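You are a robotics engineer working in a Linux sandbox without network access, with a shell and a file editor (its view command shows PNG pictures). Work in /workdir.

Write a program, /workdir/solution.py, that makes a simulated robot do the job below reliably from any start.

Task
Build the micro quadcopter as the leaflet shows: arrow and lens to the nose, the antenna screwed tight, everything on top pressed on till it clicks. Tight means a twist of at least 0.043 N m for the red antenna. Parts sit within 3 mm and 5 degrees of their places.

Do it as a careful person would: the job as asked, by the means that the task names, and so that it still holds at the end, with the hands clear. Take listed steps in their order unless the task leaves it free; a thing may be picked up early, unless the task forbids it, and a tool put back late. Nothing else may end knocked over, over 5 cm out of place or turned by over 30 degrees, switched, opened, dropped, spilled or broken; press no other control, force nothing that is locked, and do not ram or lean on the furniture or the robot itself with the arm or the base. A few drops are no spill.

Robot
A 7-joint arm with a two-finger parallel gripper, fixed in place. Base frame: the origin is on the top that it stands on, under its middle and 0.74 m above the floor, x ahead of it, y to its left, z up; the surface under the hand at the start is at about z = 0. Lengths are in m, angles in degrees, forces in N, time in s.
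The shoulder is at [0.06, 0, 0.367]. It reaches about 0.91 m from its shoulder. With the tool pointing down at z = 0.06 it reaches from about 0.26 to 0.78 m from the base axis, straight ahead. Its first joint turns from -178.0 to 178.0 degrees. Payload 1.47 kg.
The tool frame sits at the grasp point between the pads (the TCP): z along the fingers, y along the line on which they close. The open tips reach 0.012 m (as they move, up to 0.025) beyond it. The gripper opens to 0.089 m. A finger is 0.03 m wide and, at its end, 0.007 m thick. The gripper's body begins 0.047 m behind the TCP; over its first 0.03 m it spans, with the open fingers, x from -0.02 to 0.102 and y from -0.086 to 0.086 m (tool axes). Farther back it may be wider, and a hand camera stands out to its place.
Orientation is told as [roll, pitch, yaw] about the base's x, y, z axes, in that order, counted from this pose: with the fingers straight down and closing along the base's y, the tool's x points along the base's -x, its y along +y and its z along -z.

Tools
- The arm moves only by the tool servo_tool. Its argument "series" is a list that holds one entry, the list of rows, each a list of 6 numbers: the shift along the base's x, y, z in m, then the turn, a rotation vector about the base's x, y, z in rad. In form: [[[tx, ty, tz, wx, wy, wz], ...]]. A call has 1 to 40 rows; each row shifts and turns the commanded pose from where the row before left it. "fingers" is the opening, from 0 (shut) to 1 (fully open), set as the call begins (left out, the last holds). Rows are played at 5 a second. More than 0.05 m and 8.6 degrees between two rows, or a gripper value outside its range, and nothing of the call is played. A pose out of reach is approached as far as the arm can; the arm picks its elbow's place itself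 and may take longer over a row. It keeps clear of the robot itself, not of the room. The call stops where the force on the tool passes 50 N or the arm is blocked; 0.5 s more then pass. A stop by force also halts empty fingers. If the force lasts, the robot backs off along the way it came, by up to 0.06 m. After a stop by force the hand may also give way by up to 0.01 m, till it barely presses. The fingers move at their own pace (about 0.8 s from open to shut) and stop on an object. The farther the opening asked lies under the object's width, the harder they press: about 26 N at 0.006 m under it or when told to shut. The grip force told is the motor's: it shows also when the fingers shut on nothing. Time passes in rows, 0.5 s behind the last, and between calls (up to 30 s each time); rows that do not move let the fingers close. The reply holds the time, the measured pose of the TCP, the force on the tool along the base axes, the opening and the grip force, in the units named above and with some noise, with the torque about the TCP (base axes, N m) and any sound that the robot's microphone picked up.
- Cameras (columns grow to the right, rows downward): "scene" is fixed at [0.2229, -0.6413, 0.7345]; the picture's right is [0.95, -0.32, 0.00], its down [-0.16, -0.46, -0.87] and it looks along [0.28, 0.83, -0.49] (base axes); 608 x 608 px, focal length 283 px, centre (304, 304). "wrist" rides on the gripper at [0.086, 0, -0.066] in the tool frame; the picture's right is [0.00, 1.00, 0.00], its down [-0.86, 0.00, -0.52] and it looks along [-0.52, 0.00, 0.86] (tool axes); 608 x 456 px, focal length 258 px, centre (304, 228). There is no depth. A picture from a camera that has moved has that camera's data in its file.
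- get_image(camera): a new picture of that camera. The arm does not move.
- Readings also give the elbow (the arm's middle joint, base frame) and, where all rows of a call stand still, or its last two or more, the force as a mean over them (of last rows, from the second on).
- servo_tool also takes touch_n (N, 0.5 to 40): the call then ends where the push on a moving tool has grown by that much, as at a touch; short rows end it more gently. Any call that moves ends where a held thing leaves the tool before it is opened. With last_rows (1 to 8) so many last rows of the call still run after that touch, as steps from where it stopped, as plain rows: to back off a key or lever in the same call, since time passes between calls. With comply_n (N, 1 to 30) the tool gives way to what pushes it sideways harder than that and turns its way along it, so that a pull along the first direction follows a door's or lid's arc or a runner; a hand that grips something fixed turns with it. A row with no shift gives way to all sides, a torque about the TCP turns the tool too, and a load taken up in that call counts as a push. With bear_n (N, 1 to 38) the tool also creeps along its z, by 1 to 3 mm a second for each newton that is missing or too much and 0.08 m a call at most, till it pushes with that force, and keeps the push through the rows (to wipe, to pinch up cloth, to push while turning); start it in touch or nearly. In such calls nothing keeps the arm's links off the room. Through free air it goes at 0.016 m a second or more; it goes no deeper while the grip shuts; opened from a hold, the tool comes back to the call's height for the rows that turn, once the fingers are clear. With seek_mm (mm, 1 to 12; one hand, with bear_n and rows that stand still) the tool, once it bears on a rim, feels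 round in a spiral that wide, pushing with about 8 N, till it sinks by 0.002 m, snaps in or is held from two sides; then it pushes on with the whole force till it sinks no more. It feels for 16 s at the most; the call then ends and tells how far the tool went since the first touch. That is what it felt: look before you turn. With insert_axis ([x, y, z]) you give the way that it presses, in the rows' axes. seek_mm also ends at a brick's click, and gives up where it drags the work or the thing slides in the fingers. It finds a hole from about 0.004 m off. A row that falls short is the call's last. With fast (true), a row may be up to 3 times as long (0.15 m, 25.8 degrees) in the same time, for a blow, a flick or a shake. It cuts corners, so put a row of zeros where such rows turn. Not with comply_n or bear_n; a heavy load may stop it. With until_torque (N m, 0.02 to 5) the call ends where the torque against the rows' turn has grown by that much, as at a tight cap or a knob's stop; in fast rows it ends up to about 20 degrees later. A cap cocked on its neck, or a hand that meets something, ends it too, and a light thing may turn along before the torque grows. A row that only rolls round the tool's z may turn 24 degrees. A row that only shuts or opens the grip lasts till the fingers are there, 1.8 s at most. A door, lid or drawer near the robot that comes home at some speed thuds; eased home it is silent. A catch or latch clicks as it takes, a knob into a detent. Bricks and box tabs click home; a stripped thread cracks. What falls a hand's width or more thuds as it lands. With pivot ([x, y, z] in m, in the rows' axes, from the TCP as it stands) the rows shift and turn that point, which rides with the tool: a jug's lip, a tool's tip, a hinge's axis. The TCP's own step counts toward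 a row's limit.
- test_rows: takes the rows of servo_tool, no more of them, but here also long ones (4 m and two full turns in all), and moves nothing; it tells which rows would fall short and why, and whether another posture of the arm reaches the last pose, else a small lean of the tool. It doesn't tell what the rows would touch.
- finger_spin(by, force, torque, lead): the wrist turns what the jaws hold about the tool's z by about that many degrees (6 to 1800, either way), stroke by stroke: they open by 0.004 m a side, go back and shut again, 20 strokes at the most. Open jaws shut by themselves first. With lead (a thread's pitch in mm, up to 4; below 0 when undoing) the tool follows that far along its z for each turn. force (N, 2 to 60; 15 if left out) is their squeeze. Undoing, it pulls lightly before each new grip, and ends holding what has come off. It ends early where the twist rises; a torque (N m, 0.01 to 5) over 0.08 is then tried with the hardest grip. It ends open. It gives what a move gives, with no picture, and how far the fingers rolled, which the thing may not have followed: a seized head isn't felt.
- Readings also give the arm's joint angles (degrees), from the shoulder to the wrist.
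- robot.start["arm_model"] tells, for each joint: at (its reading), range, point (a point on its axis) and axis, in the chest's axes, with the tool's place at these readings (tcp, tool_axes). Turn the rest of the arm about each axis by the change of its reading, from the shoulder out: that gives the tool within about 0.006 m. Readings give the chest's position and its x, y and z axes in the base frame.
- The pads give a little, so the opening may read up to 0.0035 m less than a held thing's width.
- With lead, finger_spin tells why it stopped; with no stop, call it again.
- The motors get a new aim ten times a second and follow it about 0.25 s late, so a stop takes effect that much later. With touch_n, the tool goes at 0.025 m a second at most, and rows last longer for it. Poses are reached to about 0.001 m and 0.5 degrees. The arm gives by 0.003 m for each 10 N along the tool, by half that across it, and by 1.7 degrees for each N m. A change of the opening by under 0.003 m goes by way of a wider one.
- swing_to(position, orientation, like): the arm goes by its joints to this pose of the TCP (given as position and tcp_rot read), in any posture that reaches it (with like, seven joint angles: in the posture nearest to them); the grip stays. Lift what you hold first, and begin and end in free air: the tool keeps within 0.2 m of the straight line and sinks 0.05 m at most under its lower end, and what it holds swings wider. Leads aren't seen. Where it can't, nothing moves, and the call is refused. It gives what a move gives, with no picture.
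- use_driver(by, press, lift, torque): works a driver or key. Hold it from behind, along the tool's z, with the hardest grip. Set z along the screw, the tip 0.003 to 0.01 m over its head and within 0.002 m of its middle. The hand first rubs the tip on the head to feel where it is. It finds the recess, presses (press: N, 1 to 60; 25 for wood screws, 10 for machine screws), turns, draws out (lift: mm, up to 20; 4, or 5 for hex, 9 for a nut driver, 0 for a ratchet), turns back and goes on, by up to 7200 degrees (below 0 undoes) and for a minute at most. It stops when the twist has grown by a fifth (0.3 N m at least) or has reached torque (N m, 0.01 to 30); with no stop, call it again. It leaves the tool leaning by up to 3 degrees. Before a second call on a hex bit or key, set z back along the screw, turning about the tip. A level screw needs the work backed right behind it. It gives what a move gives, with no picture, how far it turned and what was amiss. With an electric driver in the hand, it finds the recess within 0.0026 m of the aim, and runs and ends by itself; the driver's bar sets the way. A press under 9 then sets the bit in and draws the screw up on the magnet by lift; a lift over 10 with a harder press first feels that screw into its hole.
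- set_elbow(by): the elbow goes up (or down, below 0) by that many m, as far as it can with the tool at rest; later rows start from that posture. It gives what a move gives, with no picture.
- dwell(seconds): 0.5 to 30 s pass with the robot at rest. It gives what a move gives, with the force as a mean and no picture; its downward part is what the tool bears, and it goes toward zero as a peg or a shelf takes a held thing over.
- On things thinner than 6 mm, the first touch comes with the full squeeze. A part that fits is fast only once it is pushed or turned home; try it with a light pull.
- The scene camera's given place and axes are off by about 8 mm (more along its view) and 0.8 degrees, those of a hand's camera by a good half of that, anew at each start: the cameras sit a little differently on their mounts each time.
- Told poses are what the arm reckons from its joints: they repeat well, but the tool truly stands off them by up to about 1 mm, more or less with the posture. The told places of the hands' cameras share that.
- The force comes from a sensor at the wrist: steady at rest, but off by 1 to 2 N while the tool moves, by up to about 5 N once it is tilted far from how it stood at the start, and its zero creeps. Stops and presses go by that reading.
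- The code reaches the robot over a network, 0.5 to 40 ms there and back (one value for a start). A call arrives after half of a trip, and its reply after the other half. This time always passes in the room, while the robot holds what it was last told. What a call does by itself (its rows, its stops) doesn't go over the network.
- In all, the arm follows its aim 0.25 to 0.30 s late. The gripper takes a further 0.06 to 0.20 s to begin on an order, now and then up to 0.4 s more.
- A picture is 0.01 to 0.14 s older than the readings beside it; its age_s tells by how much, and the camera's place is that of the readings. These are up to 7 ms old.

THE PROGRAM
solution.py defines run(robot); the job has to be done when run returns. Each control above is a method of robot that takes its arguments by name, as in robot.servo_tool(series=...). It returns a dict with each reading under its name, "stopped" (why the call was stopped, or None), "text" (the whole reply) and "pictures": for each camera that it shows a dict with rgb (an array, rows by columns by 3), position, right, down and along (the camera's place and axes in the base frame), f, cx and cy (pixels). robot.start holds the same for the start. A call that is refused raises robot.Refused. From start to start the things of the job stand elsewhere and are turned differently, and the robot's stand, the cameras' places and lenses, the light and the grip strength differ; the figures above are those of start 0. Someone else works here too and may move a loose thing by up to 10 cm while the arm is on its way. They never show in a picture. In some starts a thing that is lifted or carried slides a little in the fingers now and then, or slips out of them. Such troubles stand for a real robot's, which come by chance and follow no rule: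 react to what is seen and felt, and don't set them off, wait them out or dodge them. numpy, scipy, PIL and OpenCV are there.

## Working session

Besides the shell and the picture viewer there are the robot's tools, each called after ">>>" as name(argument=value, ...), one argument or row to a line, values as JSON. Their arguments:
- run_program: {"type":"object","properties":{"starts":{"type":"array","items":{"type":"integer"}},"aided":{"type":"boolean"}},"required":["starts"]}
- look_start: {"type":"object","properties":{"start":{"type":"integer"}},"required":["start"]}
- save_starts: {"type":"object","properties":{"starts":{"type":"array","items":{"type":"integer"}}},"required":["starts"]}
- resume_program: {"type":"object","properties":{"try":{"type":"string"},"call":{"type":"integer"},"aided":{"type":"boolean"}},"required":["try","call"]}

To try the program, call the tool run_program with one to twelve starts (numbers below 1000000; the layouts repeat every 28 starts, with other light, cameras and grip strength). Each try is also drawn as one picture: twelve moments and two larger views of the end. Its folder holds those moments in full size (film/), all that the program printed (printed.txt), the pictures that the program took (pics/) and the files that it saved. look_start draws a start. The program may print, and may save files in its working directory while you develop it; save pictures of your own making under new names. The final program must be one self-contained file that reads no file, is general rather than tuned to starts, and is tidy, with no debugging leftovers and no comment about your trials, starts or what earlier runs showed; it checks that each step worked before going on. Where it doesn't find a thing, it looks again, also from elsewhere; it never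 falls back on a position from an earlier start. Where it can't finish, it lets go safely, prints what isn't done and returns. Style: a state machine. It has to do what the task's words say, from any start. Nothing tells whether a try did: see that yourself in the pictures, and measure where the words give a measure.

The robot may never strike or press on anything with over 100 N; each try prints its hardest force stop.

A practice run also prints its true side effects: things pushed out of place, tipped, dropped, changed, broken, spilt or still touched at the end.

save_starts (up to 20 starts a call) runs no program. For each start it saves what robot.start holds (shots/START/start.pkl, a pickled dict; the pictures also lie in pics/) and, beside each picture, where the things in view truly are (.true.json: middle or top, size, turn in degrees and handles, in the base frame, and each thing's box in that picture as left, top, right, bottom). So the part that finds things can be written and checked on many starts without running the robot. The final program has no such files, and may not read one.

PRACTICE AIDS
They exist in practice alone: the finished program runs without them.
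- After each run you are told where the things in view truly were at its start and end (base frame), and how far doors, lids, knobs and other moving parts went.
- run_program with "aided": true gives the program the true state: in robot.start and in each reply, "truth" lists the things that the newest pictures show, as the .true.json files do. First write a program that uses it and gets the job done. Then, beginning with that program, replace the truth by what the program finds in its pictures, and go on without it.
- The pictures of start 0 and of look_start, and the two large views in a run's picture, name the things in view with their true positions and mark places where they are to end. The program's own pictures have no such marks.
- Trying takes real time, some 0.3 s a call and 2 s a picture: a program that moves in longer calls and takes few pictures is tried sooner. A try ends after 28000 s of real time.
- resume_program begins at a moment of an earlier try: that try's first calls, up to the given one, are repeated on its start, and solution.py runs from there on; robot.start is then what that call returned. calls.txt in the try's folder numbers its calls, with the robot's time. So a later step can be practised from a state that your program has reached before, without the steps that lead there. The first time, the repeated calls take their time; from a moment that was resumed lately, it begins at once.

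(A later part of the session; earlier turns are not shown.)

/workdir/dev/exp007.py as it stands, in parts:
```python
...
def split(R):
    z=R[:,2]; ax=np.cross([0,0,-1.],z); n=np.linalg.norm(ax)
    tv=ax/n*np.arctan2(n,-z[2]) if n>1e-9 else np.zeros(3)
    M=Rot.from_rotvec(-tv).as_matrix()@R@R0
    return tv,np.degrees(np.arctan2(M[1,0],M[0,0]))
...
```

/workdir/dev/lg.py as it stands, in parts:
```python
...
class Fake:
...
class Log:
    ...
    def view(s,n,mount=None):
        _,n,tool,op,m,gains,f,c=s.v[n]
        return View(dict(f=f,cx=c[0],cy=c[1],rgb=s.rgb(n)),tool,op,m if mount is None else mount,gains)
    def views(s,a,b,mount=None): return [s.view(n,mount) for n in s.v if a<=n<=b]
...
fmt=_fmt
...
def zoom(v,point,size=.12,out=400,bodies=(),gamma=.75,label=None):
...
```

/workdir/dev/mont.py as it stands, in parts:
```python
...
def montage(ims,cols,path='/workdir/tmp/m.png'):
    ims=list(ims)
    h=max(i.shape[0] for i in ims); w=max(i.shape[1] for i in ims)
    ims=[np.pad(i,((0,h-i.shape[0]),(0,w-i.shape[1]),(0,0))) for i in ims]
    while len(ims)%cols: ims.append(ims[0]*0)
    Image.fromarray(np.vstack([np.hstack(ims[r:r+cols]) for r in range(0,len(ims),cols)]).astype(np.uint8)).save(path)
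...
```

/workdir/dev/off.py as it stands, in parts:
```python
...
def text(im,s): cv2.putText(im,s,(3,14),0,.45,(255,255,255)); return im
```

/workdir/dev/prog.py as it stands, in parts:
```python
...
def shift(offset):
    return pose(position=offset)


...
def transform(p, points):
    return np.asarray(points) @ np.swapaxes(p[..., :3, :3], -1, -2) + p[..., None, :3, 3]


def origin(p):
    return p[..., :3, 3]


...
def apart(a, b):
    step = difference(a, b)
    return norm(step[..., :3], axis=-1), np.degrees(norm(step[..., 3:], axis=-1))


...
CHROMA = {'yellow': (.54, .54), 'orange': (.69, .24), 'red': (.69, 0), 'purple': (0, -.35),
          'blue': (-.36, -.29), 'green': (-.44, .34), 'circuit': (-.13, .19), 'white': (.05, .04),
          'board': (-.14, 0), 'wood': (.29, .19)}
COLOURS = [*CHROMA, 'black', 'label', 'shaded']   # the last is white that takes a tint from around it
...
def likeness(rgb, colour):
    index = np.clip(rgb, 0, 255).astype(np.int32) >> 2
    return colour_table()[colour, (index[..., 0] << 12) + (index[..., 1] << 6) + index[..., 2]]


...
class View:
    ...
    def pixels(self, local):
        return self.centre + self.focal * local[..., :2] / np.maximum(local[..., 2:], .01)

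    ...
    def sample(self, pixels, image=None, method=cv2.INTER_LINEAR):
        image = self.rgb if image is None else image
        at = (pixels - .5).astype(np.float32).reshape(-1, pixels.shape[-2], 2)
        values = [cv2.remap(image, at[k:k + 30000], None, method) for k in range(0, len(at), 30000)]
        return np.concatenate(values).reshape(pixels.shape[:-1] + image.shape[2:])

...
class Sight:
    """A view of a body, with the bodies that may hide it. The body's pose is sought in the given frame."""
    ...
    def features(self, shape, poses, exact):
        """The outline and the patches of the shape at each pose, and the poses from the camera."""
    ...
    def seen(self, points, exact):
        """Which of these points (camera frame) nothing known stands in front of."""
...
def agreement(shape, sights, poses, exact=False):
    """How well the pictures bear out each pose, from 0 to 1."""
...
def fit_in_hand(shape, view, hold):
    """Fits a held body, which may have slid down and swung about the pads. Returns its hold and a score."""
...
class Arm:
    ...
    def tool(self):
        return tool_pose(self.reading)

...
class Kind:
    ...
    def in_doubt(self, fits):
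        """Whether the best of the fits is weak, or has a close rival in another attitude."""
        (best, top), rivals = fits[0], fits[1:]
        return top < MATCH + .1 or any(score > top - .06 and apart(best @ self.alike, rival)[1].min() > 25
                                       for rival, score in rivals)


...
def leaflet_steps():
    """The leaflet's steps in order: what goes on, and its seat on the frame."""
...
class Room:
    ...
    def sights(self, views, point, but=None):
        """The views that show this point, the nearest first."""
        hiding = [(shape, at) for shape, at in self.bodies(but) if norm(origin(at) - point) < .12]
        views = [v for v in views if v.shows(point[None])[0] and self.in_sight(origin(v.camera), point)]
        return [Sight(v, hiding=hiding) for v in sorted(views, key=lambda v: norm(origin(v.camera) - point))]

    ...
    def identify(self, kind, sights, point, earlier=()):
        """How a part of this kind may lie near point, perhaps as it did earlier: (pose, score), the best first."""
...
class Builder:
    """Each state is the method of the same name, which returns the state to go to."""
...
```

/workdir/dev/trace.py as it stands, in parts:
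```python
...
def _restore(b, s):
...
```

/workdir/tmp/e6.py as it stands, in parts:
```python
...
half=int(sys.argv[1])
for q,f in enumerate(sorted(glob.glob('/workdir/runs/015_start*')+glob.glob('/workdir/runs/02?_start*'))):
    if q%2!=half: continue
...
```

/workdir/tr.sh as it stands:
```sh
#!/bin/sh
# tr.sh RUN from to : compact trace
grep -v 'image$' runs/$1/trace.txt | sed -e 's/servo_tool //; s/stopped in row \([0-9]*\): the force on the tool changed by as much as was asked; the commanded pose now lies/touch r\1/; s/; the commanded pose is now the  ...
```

```bash
cd /workdir && ./tr.sh 021_start11 140 232 170 | sed 's/ j=\[[^]]*\]//; s/ g=[0-9.]*//' | grep -v 'fingers: 1.0' | grep -v '^  #[0-9]* t=[0-9.]* [0-9]* p=.*w=0.08[89]' | head -70; cat tmp/a2.py | head -40
```

```text
  #140 t=184.9 3 {touch_n: 3} p=[0.5247,0.2297,0.0971] rot=[-0.1,0.7,-90.3] F=[-0.6,0.0,-0.7] w=0.0168
  #141 t=186.7 6 {touch_n: 3} p=[0.5245,0.2293,0.0912] rot=[-0.1,0.6,-89.8] F=[0.0,-0.1,-0.5] w=0.0168
  #142 t=187.4 1 p=[0.5245,0.2295,0.0905] rot=[-0.1,0.6,-89.8] F=[-0.5,-0.2,-0.1] w=0.0168
  #143 t=188.2 1 p=[0.5247,0.2294,0.09] rot=[-0.1,0.6,-89.8] F=[-0.8,0.1,1.2] w=0.0168 HEARD snap
  pressed clicked=True height 0.5
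  #144 t=189.6 1 {fingers: 0.265} p=[0.5248,0.2292,0.0898] rot=[-0.1,0.5,-89.8] F=[-0.3,0.0,0.0] w=0.0232
  #145 t=190.9 4 p=[0.5243,0.229,0.129] rot=[-0.1,0.4,-89.8] F=[-0.3,0.1,0.1] w=0.0232
== check #145 t=190.9 tries=0 built=3 battery (524.8,229.1,57.0) tilt 0.2 yaw 0.2 score 0.63
  on_seat True clicked=True score 0.82 off (0.0,0.3,0.7) tilt 0.4 yaw -0.1
== choose #146 t=190.9 tries=0 built=4 
== inspect #146 t=190.9 tries=0 built=4 antenna (354.0,341.8,18.0) tilt 0.0 yaw 178.8 score 0.68
== grip #152 t=197.9 tries=0 built=4 antenna (353.9,341.5,18.0) tilt 0.0 yaw 81.2 score 0.75
  grip_for 0.4s direct=True w=17.4 open=33.4 lean=0 slant=0 heading=2 at=[ 0. -0. 68.]
  #153 t=200.1 1 {fingers: 0.376} p=[0.3535,0.3424,0.1236] rot=[0.0,0.0,134.9] F=[-0.2,0.4,0.3] w=0.0328
  #155 t=203.8 15 p=[0.3536,0.3413,0.1256] rot=[0.1,0.2,-129.0] F=[-0.3,0.1,0.2] w=0.0328
  confirm True (354.0,341.4,18.0) tilt 0.0 yaw 79.4
  #158 t=206.0 8 {touch_n: 4} p=[0.3539,0.341,0.0862] rot=[0.1,0.0,-130.6] F=[-0.1,0.1,0.1] w=0.0328
  #159 t=207.2 1 {fingers: 0.0} p=[0.3539,0.341,0.0862] rot=[0.1,0.0,-130.6] F=[-0.1,-0.2,0.2] w=0.0175
  #160 t=208.5 4 p=[0.354,0.3413,0.1259] rot=[0.1,0.0,-130.6] F=[-0.2,0.0,0.5] w=0.0168
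  hold moved 35.63 turned 8.8 score 0.64 part (350.7,339.1,22.3) tilt 8.0 yaw 76.2
== seat #161 t=208.5 tries=0 built=4 antenna (354.0,341.4,18.0) tilt 0.0 yaw 79.4 score 0.75
  !! seat: the antenna cannot go to its seat as it is held
== set_down #161 t=208.5 tries=1 built=4 antenna (354.0,341.4,18.0) tilt 0.0 yaw 79.4 score 0.75
  #163 t=209.7 5 p=[0.3562,0.3388,0.1442] rot=[0.2,0.6,-131.1] F=[0.3,-0.4,0.1] w=0.0 STOP stopped in row 3: the held thing left the tool
  !! set_down: the antenna slipped out of the fingers
== find_fallen #163 t=209.7 tries=3 built=4 antenna (353.7,337.4,40.6) tilt 7.4 yaw 75.6 score 0.75
  #164 t=211.4 4 {touch_n: 5} p=[0.3543,0.3407,0.174] rot=[0.1,0.7,-130.7] F=[-0.2,0.0,-0.2] w=0.0
  discover 0.4s frame (525.0,229.2,26.0) tilt 0.0 yaw -0.1
     duct (274.4,319.5,18.0) tilt 0.0 yaw 71.7 0.66
     duct (284.4,154.1,18.0) tilt 0.0 yaw 0.6 0.62
     duct (341.9,79.7,13.9) tilt 27.6 yaw -170.5 0.60
     duct (465.4,39.4,0.0) tilt 0.0 yaw 48.7 0.43
     orange propeller (408.0,141.4,18.1) tilt 0.0 yaw 171.6 0.84
     orange propeller (-14.8,241.2,-32.0) tilt 59.5 yaw -103.1 0.59
     green propeller (614.0,127.6,18.1) tilt 0.0 yaw 133.0 0.84
     green propeller (758.6,351.6,18.1) tilt 0.0 yaw 88.8 0.83
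     antenna (353.5,342.7,18.0) tilt 0.0 yaw -37.7 0.74
== choose #170 t=216.9 tries=3 built=4 
== inspect #170 t=216.9 tries=3 built=4 antenna (353.5,342.7,18.0) tilt 0.0 yaw -37.7 score 0.74
== grip #176 t=225.2 tries=3 built=4 antenna (353.2,342.6,18.0) tilt 0.0 yaw 83.3 score 0.74
  grip_for 0.4s direct=True w=17.4 open=33.4 lean=0 slant=0 heading=4 at=[ 0. -0. 68.]
  #177 t=227.4 1 {fingers: 0.376} p=[0.3533,0.3433,0.1236] rot=[-0.1,-0.2,134.9] F=[-0.1,0.0,-0.3] w=0.0328
  #179 t=231.0 15 p=[0.3533,0.3427,0.1259] rot=[0.0,0.0,-126.5] F=[-0.1,0.1,0.0] w=0.0333
  confirm True (353.2,342.6,18.0) tilt 0.0 yaw 81.5
  #182 t=233.3 8 {touch_n: 4} p=[0.3529,0.3423,0.0859] rot=[-0.1,-0.1,-128.6] F=[-0.1,0.4,-0.1] w=0.0333
  #183 t=234.4 1 {fingers: 0.0} p=[0.3529,0.3423,0.0859] rot=[-0.1,-0.1,-128.6] F=[-0.1,0.3,-0.2] w=0.0175
  #184 t=236.0 5 p=[0.3535,0.3421,0.1258] rot=[-0.1,0.0,-128.5] F=[-0.1,-0.1,-0.2] w=0.0175
  hold moved 0.31 turned 0.2 score 0.65 part (353.9,342.3,57.8) tilt 0.3 yaw 81.5
== seat #185 t=236.0 tries=3 built=4 antenna (353.2,342.6,18.0) tilt 0.0 yaw 81.5 score 0.74
  #187 t=238.3 8 p=[0.5251,0.2755,0.1286] rot=[-0.2,-0.1,-150.2] F=[-0.3,-0.1,-0.2] w=0.0175
  hold moved 0.36 turned 0.9 score 0.67 part (525.3,275.4,60.3) tilt 0.3 yaw 58.9
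  frame (524.9,229.5,26.0) tilt 0.0 yaw -0.1
  #189 t=239.7 3 {touch_n: 3} p=[0.5253,0.2763,0.1195] rot=[-0.2,-0.1,-149.4] F=[-0.4,0.1,0.0] w=0.0175
  #190 t=241.7 11 {touch_n: 3} p=[0.5255,0.2766,0.1154] rot=[-0.2,-0.2,-149.4] F=[-0.4,0.2,0.0] w=0.0175 STOP touch r7 on the rows line,as 
== screw #190 t=241.7 tries=3 built=4 antenna (353.2,342.6,18.0) tilt 0.0 yaw 81.5 score 0.74
  #191 t=249.8 finger_spin  {by: 180,torque: 0.058,lead: 0.7,force: 15} p=[0.525,0.2772,0.1155] rot=[0.1,0.3,30.8] F=[-0.2,0.1,0.2] w=0.0265 j=[57,36,-28,110,25,41,
  #192 t=250.5 1 {touch_n: 3} p=[0.525,0.2772,0.1154] rot=[0.1,0.3,30.8] F=[-0.3,0.2,0.1] w=0.0265
  #193 t=298.9 finger_spin  {by: 720,torque: 0.058,lead: 0.7,force: 15} p=[0.5248,0.2763,0.1146] rot=[-0.2,-0.9,31.0] F=[-0.2,0.2,0.3] w=0.0265 j=[56,34,-27,112,24,
  #194 t=299.6 1 {touch_n: 3} p=[0.5247,0.2763,0.1157] rot=[0.2,0.1,31.0] F=[-0.2,0.5,0.0] w=0.0265
  #195 t=354.5 finger_spin  {by: 720,torque: 0.058,lead: 0.7,force: 15} p=[0.5248,0.2765,0.1151] rot=[0.4,-0.7,93.2] F=[0.2,0.3,0.0] w=0.0265 j=[43,32,-14,111,13,38
  #196 t=355.3 1 {touch_n: 3} p=[0.525,0.2762,0.115] rot=[0.1,0.2,93.2] F=[0.2,0.3,0.3] w=0.0265
  #197 t=366.6 finger_spin  {by: 360,torque: 0.058,lead: 0.7,force: 15} p=[0.5249,0.276,0.116] rot=[0.0,0.2,87.9] F=[0.2,0.2,0.2] w=0.0265 j=[45,32,-15,111,13,38,11
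  #198 t=367.9 4 p=[0.5247,0.2755,0.1559] rot=[0.0,0.2,87.9] F=[0.1,0.1,0.0] w=0.0265
== check #198 t=367.9 tries=3 built=4 antenna (525.6,276.4,47.1) tilt 0.2 yaw 59.7 score 0.74
  on_seat True clicked=True score 0.73 off (0.1,0.1,-0.0) tilt 0.3 yaw -0.2
== choose #199 t=367.9 tries=0 built=5 
== inspect #199 t=367.9 tries=0 built=5 duct (274.9,319.7,19.0) tilt 0.3 yaw 71.7 score 0.68
== grip #211 t=391.1 tries=0 built=5 duct (275.0,319.7,18.9) tilt 0.2 yaw 71.5 score 0.64
  grip_for 0.5s direct=True w=58.0 open=74.0 lean=0 slant=0 heading=0 at=[ 0.  -0.  29.2]
  #212 t=394.5 1 {fingers: 0.832} p=[0.2764,0.3198,0.1065] rot=[-0.1,0.0,-104.9] F=[0.4,0.4,0.3] w=0.0745
import sys; sys.path.insert(0,'/workdir/dev')
from lg import *
import prog, collections
kinds={s.kind.name:s.kind for s in leaflet_steps()}
res=collections.defaultdict(list); rng=np.random.default_rng(0)
for s in (1,6,8,10,13,16,21,27):
    L=Log(f'015_start{s}'); prior=None
    for i,e in enumerate(L.e):
        if e[0]=='state' and e[1]=='grip': prior=None
        if e[0]=='hold':
            if prior is None:
                nxt=[x for x in L.e[i:] if x[0]=='state'][0][3]
                prior=cur=inverse(nxt['plan']['tool'])
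            k=kinds[e[2]]; m=shift(k.shape.middle); v=L.view(e[1])
            t=time.time(); new,sc=fit_in_hand(k.shape,v,cur); t=time.time()-t
            d=difference(prior@m,new@m)*[1e3,1e3,1e3,57,57,57]
            if norm(d[:3])>1.8 or abs(d[4])>2.5 or sc<.42: print(s,e[1],e[2],d,round(sc,2),round(t,2))
            cur=new
            # simulated slide
            dz=rng.choice([.002,.004,.008]); a=rng.choice([0,0,8,-8,15])
            c=origin(new@m); g=inverse(v.tool)[:3,:3]@Z
            wrong=shift(c+dz*g)@turn(Y,a)@shift(-c)@new
            rec,sc2=fit_in_hand(k.shape,v,wrong); r=difference(v.tool@new@m,v.tool@rec@m)*[1e3,1e3,1e3,57,57,57]
            res[e[2]].append((dz*1e3,a,norm(r[:2]),r[2],norm(r[3:5]),d[4]))
for k,r in res.items():
    r=np.array(r); print(k,len(r),'pitch sd',r[:,5].std().round(2),'lateral p50/p90/max',np.percentile(r[:,2],[50,90,100]),'z',np.percentile(abs(r[:,3]),[50,90,100]),'tilt',np.percentile(r[:,4],[50,90,100]))
```

```bash
cd /workdir && cat > tmp/e7.py <<'E'
import sys; sys.path.insert(0,'/workdir/dev')
from lg import *
ims=[]
for a in sys.argv[1:]:
    name,n=a.split(':'); n=int(n); L=Log(name); v=L.view(n)
    st=[e for e in L.states if e[2]>=n][0]; b=Builder(Fake(L.start)); from lg import _restore; _restore(b,st[3])
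    K=b.item.kind; hold=b.hold
    h,s=fit_in_hand(K.shape,v,hold); print(a,K.name,'score %.2f'%s,apart(hold,h),fmt(v.tool@h))
    c=origin(v.tool@hold@shift(K.shape.middle))
    ims+=[zoom(v,c,.12,400,[(K.shape,v.tool@hold)],label=a),zoom(v,c,.12,400,[(K.shape,v.tool@h)],label='%.2f'%s)]
montage(ims,4)
E
python tmp/e7.py 021_start17:196 021_start11:221
```

```text
021_start17:196 cover score 0.28 (np.float64(0.0005317035967115331), np.float64(0.9715715365250862)) (588.0,215.4,58.0) tilt 1.0 yaw 139.4
021_start11:221 duct score 0.19 (np.float64(0.0002544432635977588), np.float64(1.3752942911849384)) (275.7,318.9,59.4) tilt 0.3 yaw 72.7
```

View /workdir/tmp/m.png

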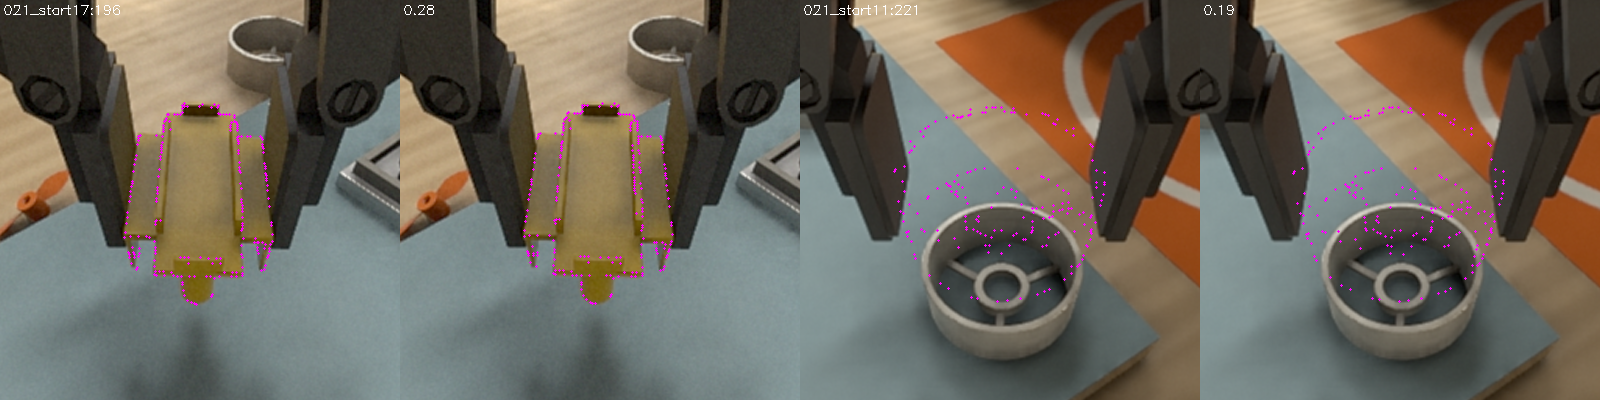

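```bash
cd /workdir && cat > tmp/e8.py <<'E'
import sys,collections; sys.path.insert(0,'/workdir/dev')
from lg import *
kinds={s.kind.name:s.kind for s in leaflet_steps()}
def ch(rgb):
    r,g,b=rgb.T; return np.c_[r-(g+b)/2,.866*(g-b)]/(rgb.max(1)[:,None]+10)
D=collections.defaultdict(list); sc=collections.defaultdict(list)
for f in sorted(glob.glob('/workdir/runs/015_start*')+glob.glob('/workdir/runs/02?_start*')):
    L=Log(f.split('/')[-1])
    for e in L.e:
        if e[0]=='hold':
            K=kinds[e[2]]; v=L.view(e[1]); S=Sight(v,in_hand=True,frame=v.tool)
            o,p,local=S.features(K.shape,e[3][None],True); P=transform(local,p[...,:3]); seen=S.seen(P,True)&(p[...,3]==COLOURS.index(K.colour))
            rgb=v.sample(v.pixels(P))[seen]; D[K.colour].append(rgb); s=agreement(K.shape,[S],e[3][None],True)[0]
            sc[K.name].append((round(s,2),f[-11:],e[1],round(float(likeness(rgb,COLOURS.index(K.colour)).mean()),2)))
    v=L.view(list(L.v)[5]); D['all'].append(v.rgb[:300:4,::4].reshape(-1,3))
for k,s in sc.items(): print(k,len(s),'median',np.median([x[0] for x in s]),sorted(s)[:5])
ims=[]
for k,v in D.items():
    c=ch(np.vstack(v)); H=np.histogram2d(-c[:,1],c[:,0],bins=(80,80),range=((-.8,.8),(-.8,.8)))[0]; H=(255*(H/H.max())**.35).astype(np.uint8)
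    im=cv2.applyColorMap(cv2.resize(H,None,fx=5,fy=5,interpolation=cv2.INTER_NEAREST),cv2.COLORMAP_JET)[...,::-1].copy()
    for n,(x,y) in CHROMA.items(): cv2.putText(im,n[:2],(int(200+250*x)-6,int(200-250*y)+4),0,.4,(255,255,255))
    ims.append(text(im,k))
montage(ims,4)
E
python tmp/e8.py
```

```text
flight controller 51 median 0.51 [(np.float64(0.28), '/021_start4', 43, 0.26), (np.float64(0.37), '/021_start4', 46, 0.28), (np.float64(0.4), '/021_start2', 43, 0.33), (np.float64(0.43), '/020_start2', 44, 0.44), (np.float64(0.46), '/020_start2', 114, 0.36)]
camera 42 median 0.65 [(np.float64(0.46), '/021_start9', 81, 0.48), (np.float64(0.51), '015_start13', 71, 0.73), (np.float64(0.52), '/015_start6', 67, 0.51), (np.float64(0.52), '021_start25', 144, 0.81), (np.float64(0.55), '/015_start6', 70, 0.85)]
cover 44 median 0.635 [(np.float64(0.49), '/020_start7', 111, 0.6), (np.float64(0.52), '021_start11', 104, 0.69), (np.float64(0.55), '015_start13', 94, 0.89), (np.float64(0.55), '021_start25', 172, 0.83), (np.float64(0.56), '015_start13', 97, 0.9)]
battery 62 median 0.71 [(np.float64(0.58), '/015_start8', 280, 0.87), (np.float64(0.59), '/020_start3', 159, 0.84), (np.float64(0.61), '/015_start8', 305, 0.97), (np.float64(0.61), '015_start13', 120, 0.69), (np.float64(0.62), '/015_start8', 208, 0.96)]
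antenna 46 median 0.655 [(np.float64(0.58), '015_start13', 149, 0.82), (np.float64(0.59), '/015_start1', 142, 0.79), (np.float64(0.59), '/015_start8', 408, 0.66), (np.float64(0.59), '/020_start7', 191, 0.67), (np.float64(0.6), '021_start17', 435, 0.7)]
duct 136 median 0.77 [(np.float64(0.56), '021_start25', 399, 0.66), (np.float64(0.58), '/021_start9', 223, 0.75), (np.float64(0.59), '021_start11', 344, 0.71), (np.float64(0.6), '/015_start6', 277, 0.73), (np.float64(0.6), '015_start13', 298, 0.75)]
orange propeller 76 median 0.535 [(np.float64(0.38), '/020_start7', 394, 0.39), (np.float64(0.38), '/020_start7', 397, 0.43), (np.float64(0.38), '/021_start9', 456, 0.45), (np.float64(0.38), '021_start17', 726, 0.45), (np.float64(0.39), '/015_start6', 325, 0.41)]
green propeller 64 median 0.56 [(np.float64(0.32), '/021_start2', 379, 0.44), (np.float64(0.36), '021_start11', 397, 0.44), (np.float64(0.4), '/015_start1', 325, 0.41), (np.float64(0.4), '021_start11', 400, 0.45), (np.float64(0.41), '/021_start9', 429, 0.36)]
```

View /workdir/tmp/m.png

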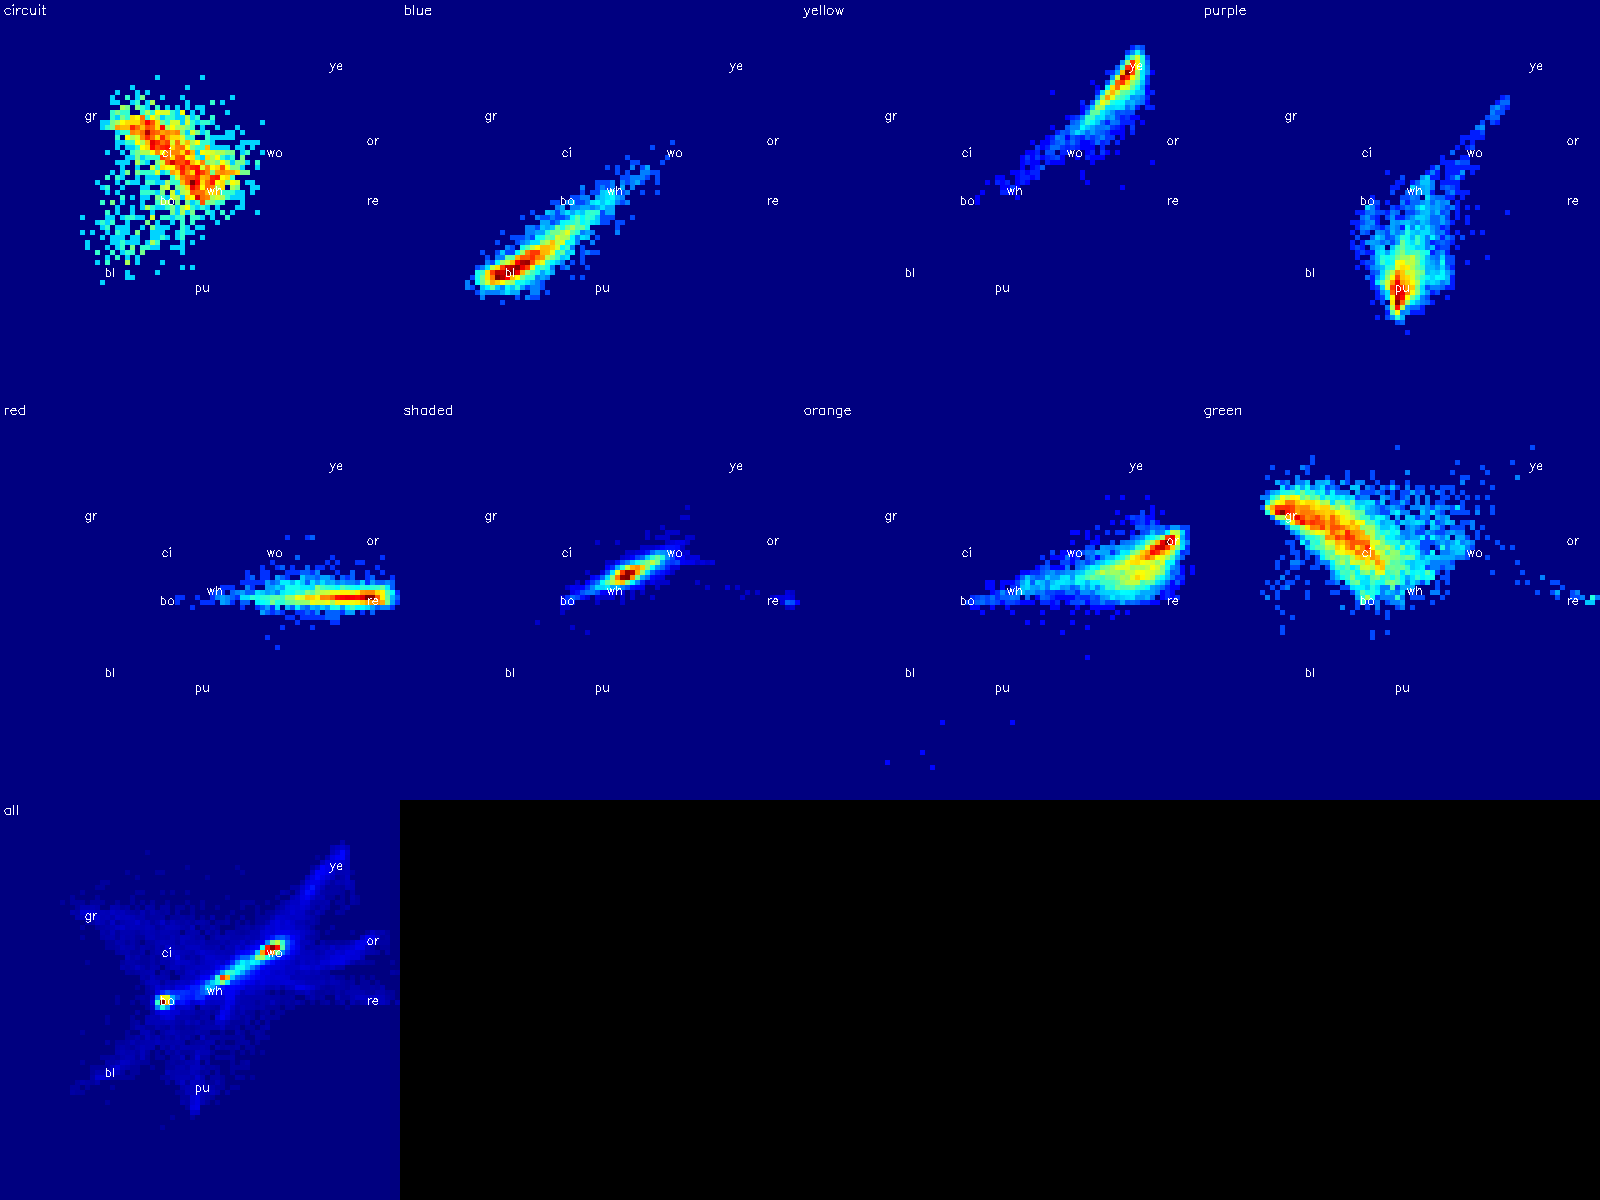

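```bash
cd /workdir && ./tr.sh 021_start17 232 412 190 | sed 's/ g=[0-9.]*//; s/ j=\[[^]]*\]//' | grep -v 'fingers: 1.0' | grep -v '^  #[0-9]* t=[0-9.]* [0-9]* p=.*w=0.08[89]' | awk 'NR<62 || NR>118' | cut -c1-150
```

```text
== choose #232 t=297.1 tries=0 built=3 
== inspect #232 t=297.1 tries=0 built=3 battery (702.6,104.4,8.3) tilt 90.0 yaw -173.3 score 0.64
  #242 t=314.4 set_elbow  {by: 0.3} p=[0.6947,0.115,0.0867] rot=[0.0,0.0,-14.9] F=[-0.2,-0.7,0.7] w=0.0889
== grip #245 t=318.7 tries=0 built=3 battery (703.4,105.0,8.3) tilt 90.0 yaw 33.0 score 0.64
  grip_for 0.2s direct=True w=57.2 open=73.2 lean=60 slant=30 heading=-84 at=[-18.3   0.   22.8]
  #246 t=320.6 1 {fingers: 0.823} p=[0.7039,0.1172,0.0871] rot=[-0.2,0.1,-134.7] F=[-0.1,-0.5,0.4] w=0.073
  #248 t=326.3 25 p=[0.697,0.1266,0.0673] rot=[0.4,59.9,107.8] F=[0.0,0.0,0.6] w=0.073
  confirm True (703.0,105.2,8.3) tilt 90.0 yaw -2.8
  #251 t=328.8 9 {touch_n: 4} p=[0.6968,0.1269,0.0264] rot=[0.3,60.3,107.3] F=[0.2,-0.4,0.3] w=0.073
  #252 t=330.6 1 {fingers: 0.0} p=[0.6968,0.1269,0.0264] rot=[0.4,60.3,107.3] F=[0.2,-0.2,0.4] w=0.0581
  #253 t=332.1 5 p=[0.6969,0.1264,0.0659] rot=[0.3,60.3,107.3] F=[-0.1,-0.4,0.1] w=0.0581
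  hold moved 0.20 turned 0.2 score 0.72 part (703.3,104.9,47.8) tilt 90.0 yaw 131.5
== seat #254 t=332.1 tries=0 built=3 battery (703.0,105.2,8.3) tilt 90.0 yaw -2.8 score 0.64
  #255 t=333.7 set_elbow  {by: 0.3} p=[0.6966,0.1267,0.0665] rot=[0.4,59.9,107.4] F=[0.0,-0.4,0.1] w=0.0581
  #257 t=342.6 40 p=[0.4386,0.2597,0.1219] rot=[9.2,-27.4,-32.1] F=[0.0,-0.5,-0.1] w=0.0581
  #258 t=344.3 6 p=[0.4044,0.2774,0.0968] rot=[0.3,-29.6,-0.3] F=[0.0,-0.7,0.2] w=0.0581
  hold moved 0.36 turned 0.8 score 0.74 part (422.7,277.6,74.1) tilt 0.8 yaw -0.2
  frame (423.7,279.3,26.0) tilt 0.0 yaw 0.1
  #260 t=345.7 3 {touch_n: 3} p=[0.4031,0.2774,0.0859] rot=[0.2,-30.5,-0.3] F=[-0.2,-0.7,-0.1] w=0.0581
  #261 t=346.5 1 {touch_n: 3} p=[0.4043,0.278,0.0871] rot=[0.2,-30.5,0.3] F=[0.0,-0.5,-0.1] w=0.0581
  #262 t=347.9 7 {touch_n: 3} p=[0.4045,0.2781,0.0853] rot=[0.2,-30.5,0.2] F=[0.4,-0.2,-0.2] w=0.0581 STOP touch r5 on the rows line,as far along as t
  #263 t=348.7 1 p=[0.4045,0.278,0.0853] rot=[0.2,-30.5,0.2] F=[0.5,-0.4,-0.2] w=0.0581
  #264 t=349.5 1 p=[0.4044,0.2781,0.0844] rot=[0.2,-30.5,0.2] F=[0.2,-0.4,0.0] w=0.0581
  #265 t=350.3 1 p=[0.4047,0.2781,0.0837] rot=[0.1,-30.5,0.3] F=[-0.4,-0.6,1.8] w=0.0581
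  #266 t=351.1 1 p=[0.4046,0.278,0.0837] rot=[0.1,-30.5,0.3] F=[-0.1,-0.3,2.0] w=0.0581
  #267 t=351.8 1 p=[0.4046,0.278,0.0836] rot=[0.0,-30.6,0.3] F=[-0.3,-0.5,3.2] w=0.0581
  #268 t=352.6 1 p=[0.4048,0.2781,0.0834] rot=[-0.1,-30.7,0.3] F=[-0.6,-0.8,5.6] w=0.0581
  #269 t=353.4 1 p=[0.4048,0.2781,0.0837] rot=[0.1,-30.5,0.3] F=[0.2,-0.1,1.7] w=0.0581
  pressed clicked=False height 4.8
  #270 t=354.6 3 p=[0.4042,0.2779,0.0972] rot=[0.2,-30.5,0.2] F=[0.3,-0.6,-0.1] w=0.0581
  hold moved 0.17 turned 1.2 score 0.74 part (423.0,278.2,74.6) tilt 0.8 yaw 1.1
  frame (423.5,279.3,26.0) tilt 0.0 yaw 0.2
  #272 t=356.1 3 {touch_n: 3} p=[0.4038,0.2799,0.0866] rot=[-0.2,-30.9,-0.5] F=[0.1,-0.6,-0.1] w=0.0581
  #273 t=357.9 6 {touch_n: 3} p=[0.4047,0.2796,0.0803] rot=[-0.2,-30.9,-0.6] F=[0.2,-1.0,0.2] w=0.0581
  #274 t=358.6 1 p=[0.4047,0.2796,0.0805] rot=[-0.2,-30.9,-0.6] F=[0.3,-0.7,-0.1] w=0.0581
  #275 t=359.4 1 p=[0.4046,0.2798,0.0799] rot=[-0.2,-30.9,-0.6] F=[0.2,-0.7,0.2] w=0.0581
  #276 t=360.2 1 p=[0.4046,0.2798,0.0799] rot=[-0.2,-30.9,-0.6] F=[0.4,-0.7,0.6] w=0.0581
  #277 t=361.0 1 p=[0.4046,0.2799,0.0798] rot=[-0.2,-30.9,-0.6] F=[0.1,-0.9,2.9] w=0.0581
  #278 t=361.8 1 p=[0.4046,0.2799,0.0797] rot=[-0.1,-31.1,-0.7] F=[0.6,-0.9,4.7] w=0.0581
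  #279 t=362.5 1 p=[0.4045,0.28,0.0797] rot=[-0.1,-31.1,-0.7] F=[0.5,-0.7,4.7] w=0.0581
  #280 t=363.3 1 p=[0.4046,0.2802,0.0796] rot=[-0.1,-31.1,-0.7] F=[-1.2,-2.1,7.8] w=0.0581
  #281 t=364.1 1 p=[0.4043,0.28,0.0799] rot=[-0.2,-30.9,-0.6] F=[0.7,-0.6,1.3] w=0.0581
  pressed clicked=False height 1.0
  #282 t=365.1 1 {fingers: 0.722} p=[0.4042,0.2799,0.0797] rot=[-0.2,-30.9,-0.6] F=[0.0,-0.7,0.1] w=0.0638
  #283 t=366.8 1 {fingers: 0.0} p=[0.4042,0.28,0.0799] rot=[-0.2,-30.9,-0.6] F=[0.1,-0.8,0.3] w=0.0581
  #284 t=367.6 1 p=[0.4042,0.28,0.0799] rot=[-0.2,-30.9,-0.6] F=[0.0,-0.6,0.6] w=0.0581
  #285 t=368.4 1 p=[0.4043,0.2801,0.0797] rot=[-0.2,-31.0,-0.6] F=[-0.1,-1.0,2.7] w=0.0581
  #286 t=369.1 1 p=[0.4043,0.2801,0.0797] rot=[-0.2,-31.1,-0.6] F=[-1.0,-1.9,5.4] w=0.0581
  #287 t=369.9 1 p=[0.4042,0.28,0.0802] rot=[-0.3,-31.0,-0.5] F=[0.0,-0.9,0.2] w=0.0581
  pressed clicked=False height 1.3
  #288 t=371.1 3 p=[0.4042,0.2796,0.0968] rot=[-0.2,-31.0,-0.6] F=[0.3,-0.8,-0.2] w=0.0581
  hold moved 0.12 turned 1.1 score 0.76 part (423.3,279.5,74.5) tilt 0.7 yaw 1.0
  frame (423.5,279.5,26.0) tilt 0.0 yaw 0.1
  #290 t=372.5 3 {touch_n: 3} p=[0.4023,0.2801,0.0867] rot=[-0.5,-31.7,-1.4] F=[0.5,-0.6,0.0] w=0.0581
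  #291 t=374.1 7 {touch_n: 3} p=[0.4023,0.2803,0.0854] rot=[-0.4,-31.7,-1.5] F=[-0.2,-0.2,1.2] w=0.0581 STOP touch r5 on the rows line,as far along as
  #292 t=374.8 1 p=[0.4023,0.2803,0.0854] rot=[-0.4,-31.7,-1.5] F=[-0.3,-0.3,1.4] w=0.0581
  #293 t=375.6 1 p=[0.4023,0.2804,0.0853] rot=[-0.4,-31.8,-1.5] F=[-0.5,-0.7,3.1] w=0.0581
  #294 t=376.4 1 p=[0.4025,0.2805,0.0852] rot=[-0.4,-31.8,-1.5] F=[-0.9,-1.1,5.4] w=0.0581
  #295 t=377.2 1 p=[0.4026,0.2807,0.0852] rot=[-0.3,-31.8,-1.5] F=[-0.7,-0.9,5.2] w=0.0581
  #296 t=378.0 1 p=[0.4027,0.2807,0.0851] rot=[-0.2,-31.9,-1.6] F=[-0.6,-0.2,6.7] w=0.0581
  #297 t=378.7 1 p=[0.4028,0.2807,0.0854] rot=[-0.4,-31.7,-1.5] F=[-0.1,-0.2,1.2] w=0.0581
== set_down #357 t=450.4 tries=2 built=3 battery (586.0,220.5,37.3) tilt 180.0 yaw -158.0 score 0.81
  #359 t=458.4 35 p=[0.5789,0.1996,0.0716] rot=[-2.5,65.0,-103.9] F=[0.1,-1.2,0.0] w=0.0167
  hold moved 0.18 turned 0.7 score 0.73 part (581.3,211.4,68.1) tilt 65.1 yaw -11.0
  #361 t=460.3 6 {touch_n: 3} p=[0.5803,0.1996,0.0497] rot=[-2.6,65.0,-104.0] F=[0.0,-0.9,-0.2] w=0.0167
  #362 t=461.8 4 {touch_n: 2} p=[0.5805,0.1998,0.0468] rot=[-2.6,65.0,-104.0] F=[0.2,-1.2,0.8] w=0.0167 STOP touch r4 on the rows line,as far along as
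  #363 t=463.0 1 {fingers: 0.344} p=[0.5805,0.1998,0.0468] rot=[-2.6,65.0,-104.0] F=[-0.1,-1.1,0.3] w=0.0308
  #364 t=464.6 5 p=[0.5808,0.1992,0.0866] rot=[-2.6,65.0,-104.0] F=[-0.1,-1.5,0.4] w=0.0308
== inspect #364 t=464.6 tries=3 built=3 battery (582.9,211.6,43.3) tilt 65.1 yaw -11.1 score 0.81
  #365 t=466.3 set_elbow  {by: 0.3} p=[0.581,0.1994,0.0871] rot=[-2.6,65.0,-104.0] F=[0.4,-1.1,0.2] w=0.0308
  #372 t=475.8 set_elbow  {by: 0.3} p=[0.587,0.2138,0.1259] rot=[-0.1,0.2,120.3] F=[0.2,-1.0,0.0] w=0.0885
== grip #378 t=487.6 tries=3 built=3 battery (579.2,195.5,18.0) tilt 0.0 yaw 168.2 score 0.68
  grip_for 0.1s direct=True w=16.6 open=32.6 lean=0 slant=0 heading=58 at=[-0. -0. 33.]
  #379 t=489.8 1 {fingers: 0.367} p=[0.5887,0.2241,0.1259] rot=[0.2,0.0,-120.1] F=[0.1,-0.7,0.5] w=0.0323
  #381 t=491.7 6 p=[0.5791,0.1949,0.0915] rot=[0.0,0.0,-101.9] F=[0.6,-0.9,0.4] w=0.0323
  confirm True (579.2,195.6,18.0) tilt 0.0 yaw 168.0
  #384 t=494.2 9 {touch_n: 4} p=[0.5794,0.1946,0.0505] rot=[0.0,0.0,-101.9] F=[0.0,-1.1,0.3] w=0.0323
  #385 t=495.4 1 {fingers: 0.0} p=[0.5789,0.1953,0.0508] rot=[0.0,0.0,-101.9] F=[0.1,-1.0,0.7] w=0.0171
  #386 t=497.0 5 p=[0.5784,0.1951,0.0907] rot=[0.0,0.0,-101.9] F=[0.0,-1.1,0.4] w=0.0171
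  hold moved 0.37 turned 0.2 score 0.79 part (578.4,195.2,57.7) tilt 0.1 yaw 168.0
== seat #387 t=497.0 tries=3 built=3 battery (579.2,195.6,18.0) tilt 0.0 yaw 168.0 score 0.68
  #389 t=503.4 28 p=[0.4221,0.2782,0.1068] rot=[0.1,-0.4,90.6] F=[-0.1,-0.9,0.1] w=0.0171
  hold moved 0.36 turned 0.7 score 0.71 part (421.7,278.2,73.8) tilt 0.3 yaw 1.1
  frame (424.0,278.9,26.0) tilt 0.0 yaw 0.0
  #391 t=504.8 3 {touch_n: 3} p=[0.4235,0.2783,0.0974] rot=[0.2,-0.3,89.5] F=[0.2,-1.1,-0.3] w=0.0171
  #392 t=506.6 6 {touch_n: 3} p=[0.4235,0.2784,0.0924] rot=[-0.1,-0.3,89.3] F=[1.1,1.4,1.3] w=0.0171
  #393 t=507.4 1 p=[0.424,0.2786,0.0912] rot=[0.0,-0.2,89.3] F=[0.8,0.6,0.6] w=0.0171
  #394 t=508.2 1 p=[0.4239,0.2784,0.0909] rot=[-0.1,-0.4,89.3] F=[1.1,1.8,1.3] w=0.0167
  #395 t=508.9 1 p=[0.4243,0.2793,0.09] rot=[0.1,-0.3,89.4] F=[0.5,1.9,1.7] w=0.0167 HEARD snap
  pressed clicked=True height 0.5
  #396 t=510.1 1 {fingers: 0.265} p=[0.4235,0.2776,0.0894] rot=[0.0,-0.2,89.3] F=[0.1,-1.0,0.6] w=0.0232 HEARD pop
  #397 t=511.5 4 p=[0.423,0.2769,0.1284] rot=[0.0,-0.3,89.3] F=[-0.2,-0.8,0.2] w=0.0232
== check #397 t=511.5 tries=3 built=3 battery (423.9,279.3,57.0) tilt 0.2 yaw -0.1 score 0.68
  on_seat True clicked=True score 0.84 off (0.1,-0.2,0.2) tilt 0.5 yaw -0.6
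== choose #398 t=511.5 tries=0 built=4 
== refasten #398 t=511.5 tries=0 built=4 
  #399 t=512.9 1 {fingers: 0.367} p=[0.4233,0.2768,0.1288] rot=[0.0,-0.3,89.3] F=[0.4,-0.8,0.2] w=0.0331
  #401 t=518.6 25 p=[0.4232,0.2784,0.129] rot=[-0.1,0.0,-89.9] F=[0.4,-0.8,0.2] w=0.0331
  #403 t=520.8 8 {touch_n: 4} p=[0.4234,0.2782,0.0898] rot=[-0.1,0.0,-90.0] F=[0.0,-0.9,0.4] w=0.0327
  #404 t=522.0 1 {fingers: 0.0} p=[0.4236,0.2782,0.0898] rot=[-0.1,0.1,-90.0] F=[0.8,-0.8,0.3] w=0.0171
  #405 t=522.8 1 p=[0.4237,0.2783,0.0897] rot=[-0.1,0.1,-90.0] F=[0.1,-1.1,2.7] w=0.0171
  #406 t=523.5 1 p=[0.4238,0.2784,0.0897] rot=[-0.2,0.1,-90.0] F=[-0.9,-1.6,5.3] w=0.0171
  #407 t=524.3 1 p=[0.4235,0.2783,0.0898] rot=[-0.1,0.1,-90.0] F=[1.0,-0.2,1.0] w=0.0171
  pressed clicked=False height 0.0
  #408 t=525.5 1 {fingers: 0.367} p=[0.4231,0.278,0.0894] rot=[-0.1,0.1,-90.0] F=[0.2,-0.7,0.6] w=0.0331
  #409 t=526.9 4 p=[0.4223,0.2776,0.1288] rot=[-0.1,0.1,-90.0] F=[-0.2,-0.9,-0.1] w=0.0331
  #410 t=528.2 1 {fingers: 0.612} p=[0.4224,0.2777,0.1288] rot=[-0.1,0.1,-90.0] F=[-0.2,-0.7,0.2] w=0.054
  #412 t=529.4 3 p=[0.4237,0.2789,0.1077] rot=[-0.1,0.1,-90.0] F=[0.1,-0.7,0.6] w=0.054
```

```bash
cd /workdir && cat > tmp/e9.py <<'E'
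import sys; sys.path.insert(0,'/workdir/dev')
from lg import *
from lg import _restore
ims=[]
for a in sys.argv[1:]:
    name,n=a.split(':'); n=int(n); L=Log(name)
    k=[i for i,e in enumerate(L.states) if e[1]=='inspect' and e[2]==n][0]; e,nxt=L.states[k],L.states[k+1]
    b=Builder(Fake(L.start)); _restore(b,e[3]); r,it=b.room,b.item; K=it.kind; V=L.views(n+1,nxt[2])
    for m in range(2,len(V)+1):
        fits=r.identify(K,r.sights(V[:m],it.centre,it),it.centre,[it.pose]); print(a,m,K.in_doubt(fits))
        for p,s in fits: print('   %.3f'%s,fmt(p),'up',(p[:3,2]).round(2),'y',p[:3,1].round(2))
    ims+=[zoom(v,it.centre,.12,330,[(K.shape,fits[0][0])],label=a) for v in V]
    ims+=[zoom(v,origin(v.tool),.12,330,label='next') for v in L.views(nxt[2]+1,nxt[2]+16)[:3]]
montage(ims,4)
E
python tmp/e9.py 021_start17:232; grep -n 'label' src/*.py | cut -c1-170
```

```text
021_start17:232 2 True
   0.640 (703.3,104.9,8.3) tilt 90.0 yaw -175.0 up [-0.31  0.95 -0.  ] y [0.95 0.31 0.  ]
   0.637 (703.3,104.9,8.3) tilt 90.0 yaw 5.2 up [-0.31  0.95 -0.  ] y [-0.95 -0.31 -0.  ]
   0.636 (703.3,104.9,8.3) tilt 90.0 yaw 5.2 up [-0.31  0.95 -0.  ] y [-0.95 -0.31 -0.  ]
   0.628 (700.1,114.3,19.0) tilt 171.5 yaw -72.7 up [ 0.06 -0.13 -0.99] y [-0.95 -0.3  -0.02]
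   0.625 (700.1,114.2,19.0) tilt 171.5 yaw 107.3 up [ 0.06 -0.13 -0.99] y [0.95 0.3  0.02]
   0.606 (697.4,123.1,8.3) tilt 90.0 yaw -3.4 up [ 0.31 -0.95  0.  ] y [0.95 0.31 0.  ]
021_start17:232 3 True
   0.654 (703.3,105.2,8.3) tilt 90.0 yaw 6.0 up [-0.3   0.95 -0.  ] y [-0.95 -0.3  -0.  ]
   0.654 (703.3,105.2,8.3) tilt 90.0 yaw 5.3 up [-0.3   0.95 -0.  ] y [-0.95 -0.3  -0.  ]
   0.647 (703.3,105.2,8.3) tilt 90.0 yaw -177.9 up [-0.3   0.95 -0.  ] y [0.95 0.3  0.  ]
   0.647 (703.3,105.2,8.3) tilt 90.0 yaw -176.4 up [-0.3   0.95 -0.  ] y [0.95 0.3  0.  ]
   0.598 (699.9,114.6,18.8) tilt 169.4 yaw -73.3 up [ 0.08 -0.17 -0.98] y [-0.96 -0.29 -0.03]
   0.588 (699.9,114.6,18.8) tilt 169.4 yaw 106.7 up [ 0.08 -0.17 -0.98] y [0.96 0.29 0.03]
021_start17:232 4 True
   0.642 (703.4,105.0,8.3) tilt 90.0 yaw 33.0 up [-0.3   0.95  0.  ] y [-0.95 -0.3  -0.  ]
   0.642 (703.4,105.0,8.3) tilt 90.0 yaw 33.4 up [-0.3   0.95  0.  ] y [-0.95 -0.3  -0.  ]
   0.637 (703.4,105.0,8.3) tilt 90.0 yaw -149.4 up [-0.3   0.95  0.  ] y [0.95 0.3  0.  ]
   0.637 (703.4,105.0,8.3) tilt 90.0 yaw -149.7 up [-0.3   0.95  0.  ] y [0.95 0.3  0.  ]
   0.595 (700.0,114.5,18.9) tilt 169.6 yaw -73.3 up [ 0.08 -0.16 -0.98] y [-0.96 -0.29 -0.03]
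   0.595 (700.0,114.5,18.9) tilt 169.6 yaw 106.7 up [ 0.08 -0.16 -0.98] y [0.96 0.29 0.03]
src/a_geometry.py:118:COLOURS = [*CHROMA, 'black', 'label', 'shaded']   # the last is white that takes a tint from around it
src/a_geometry.py:237:            count[((left * right).sum(1) > .9999) | (self.colours[index] == COLOURS.index('label'))] = 0
src/b_models.py:52:    return painted('purple', bevelled(hx, hy, z, b)) + painted('label', box(-lx, lx, l0, l1, z, z + .1))
src/g_room.py:146:            _, labels, boxes, _ = cv2.connectedComponentsWithStats(np.uint8(colour > .3))
src/g_room.py:147:            broad = (boxes[:, 2:4].max(1) * CELL > 2.6 * kind.shape.radius + .01)[labels] & (labels > 0)
```

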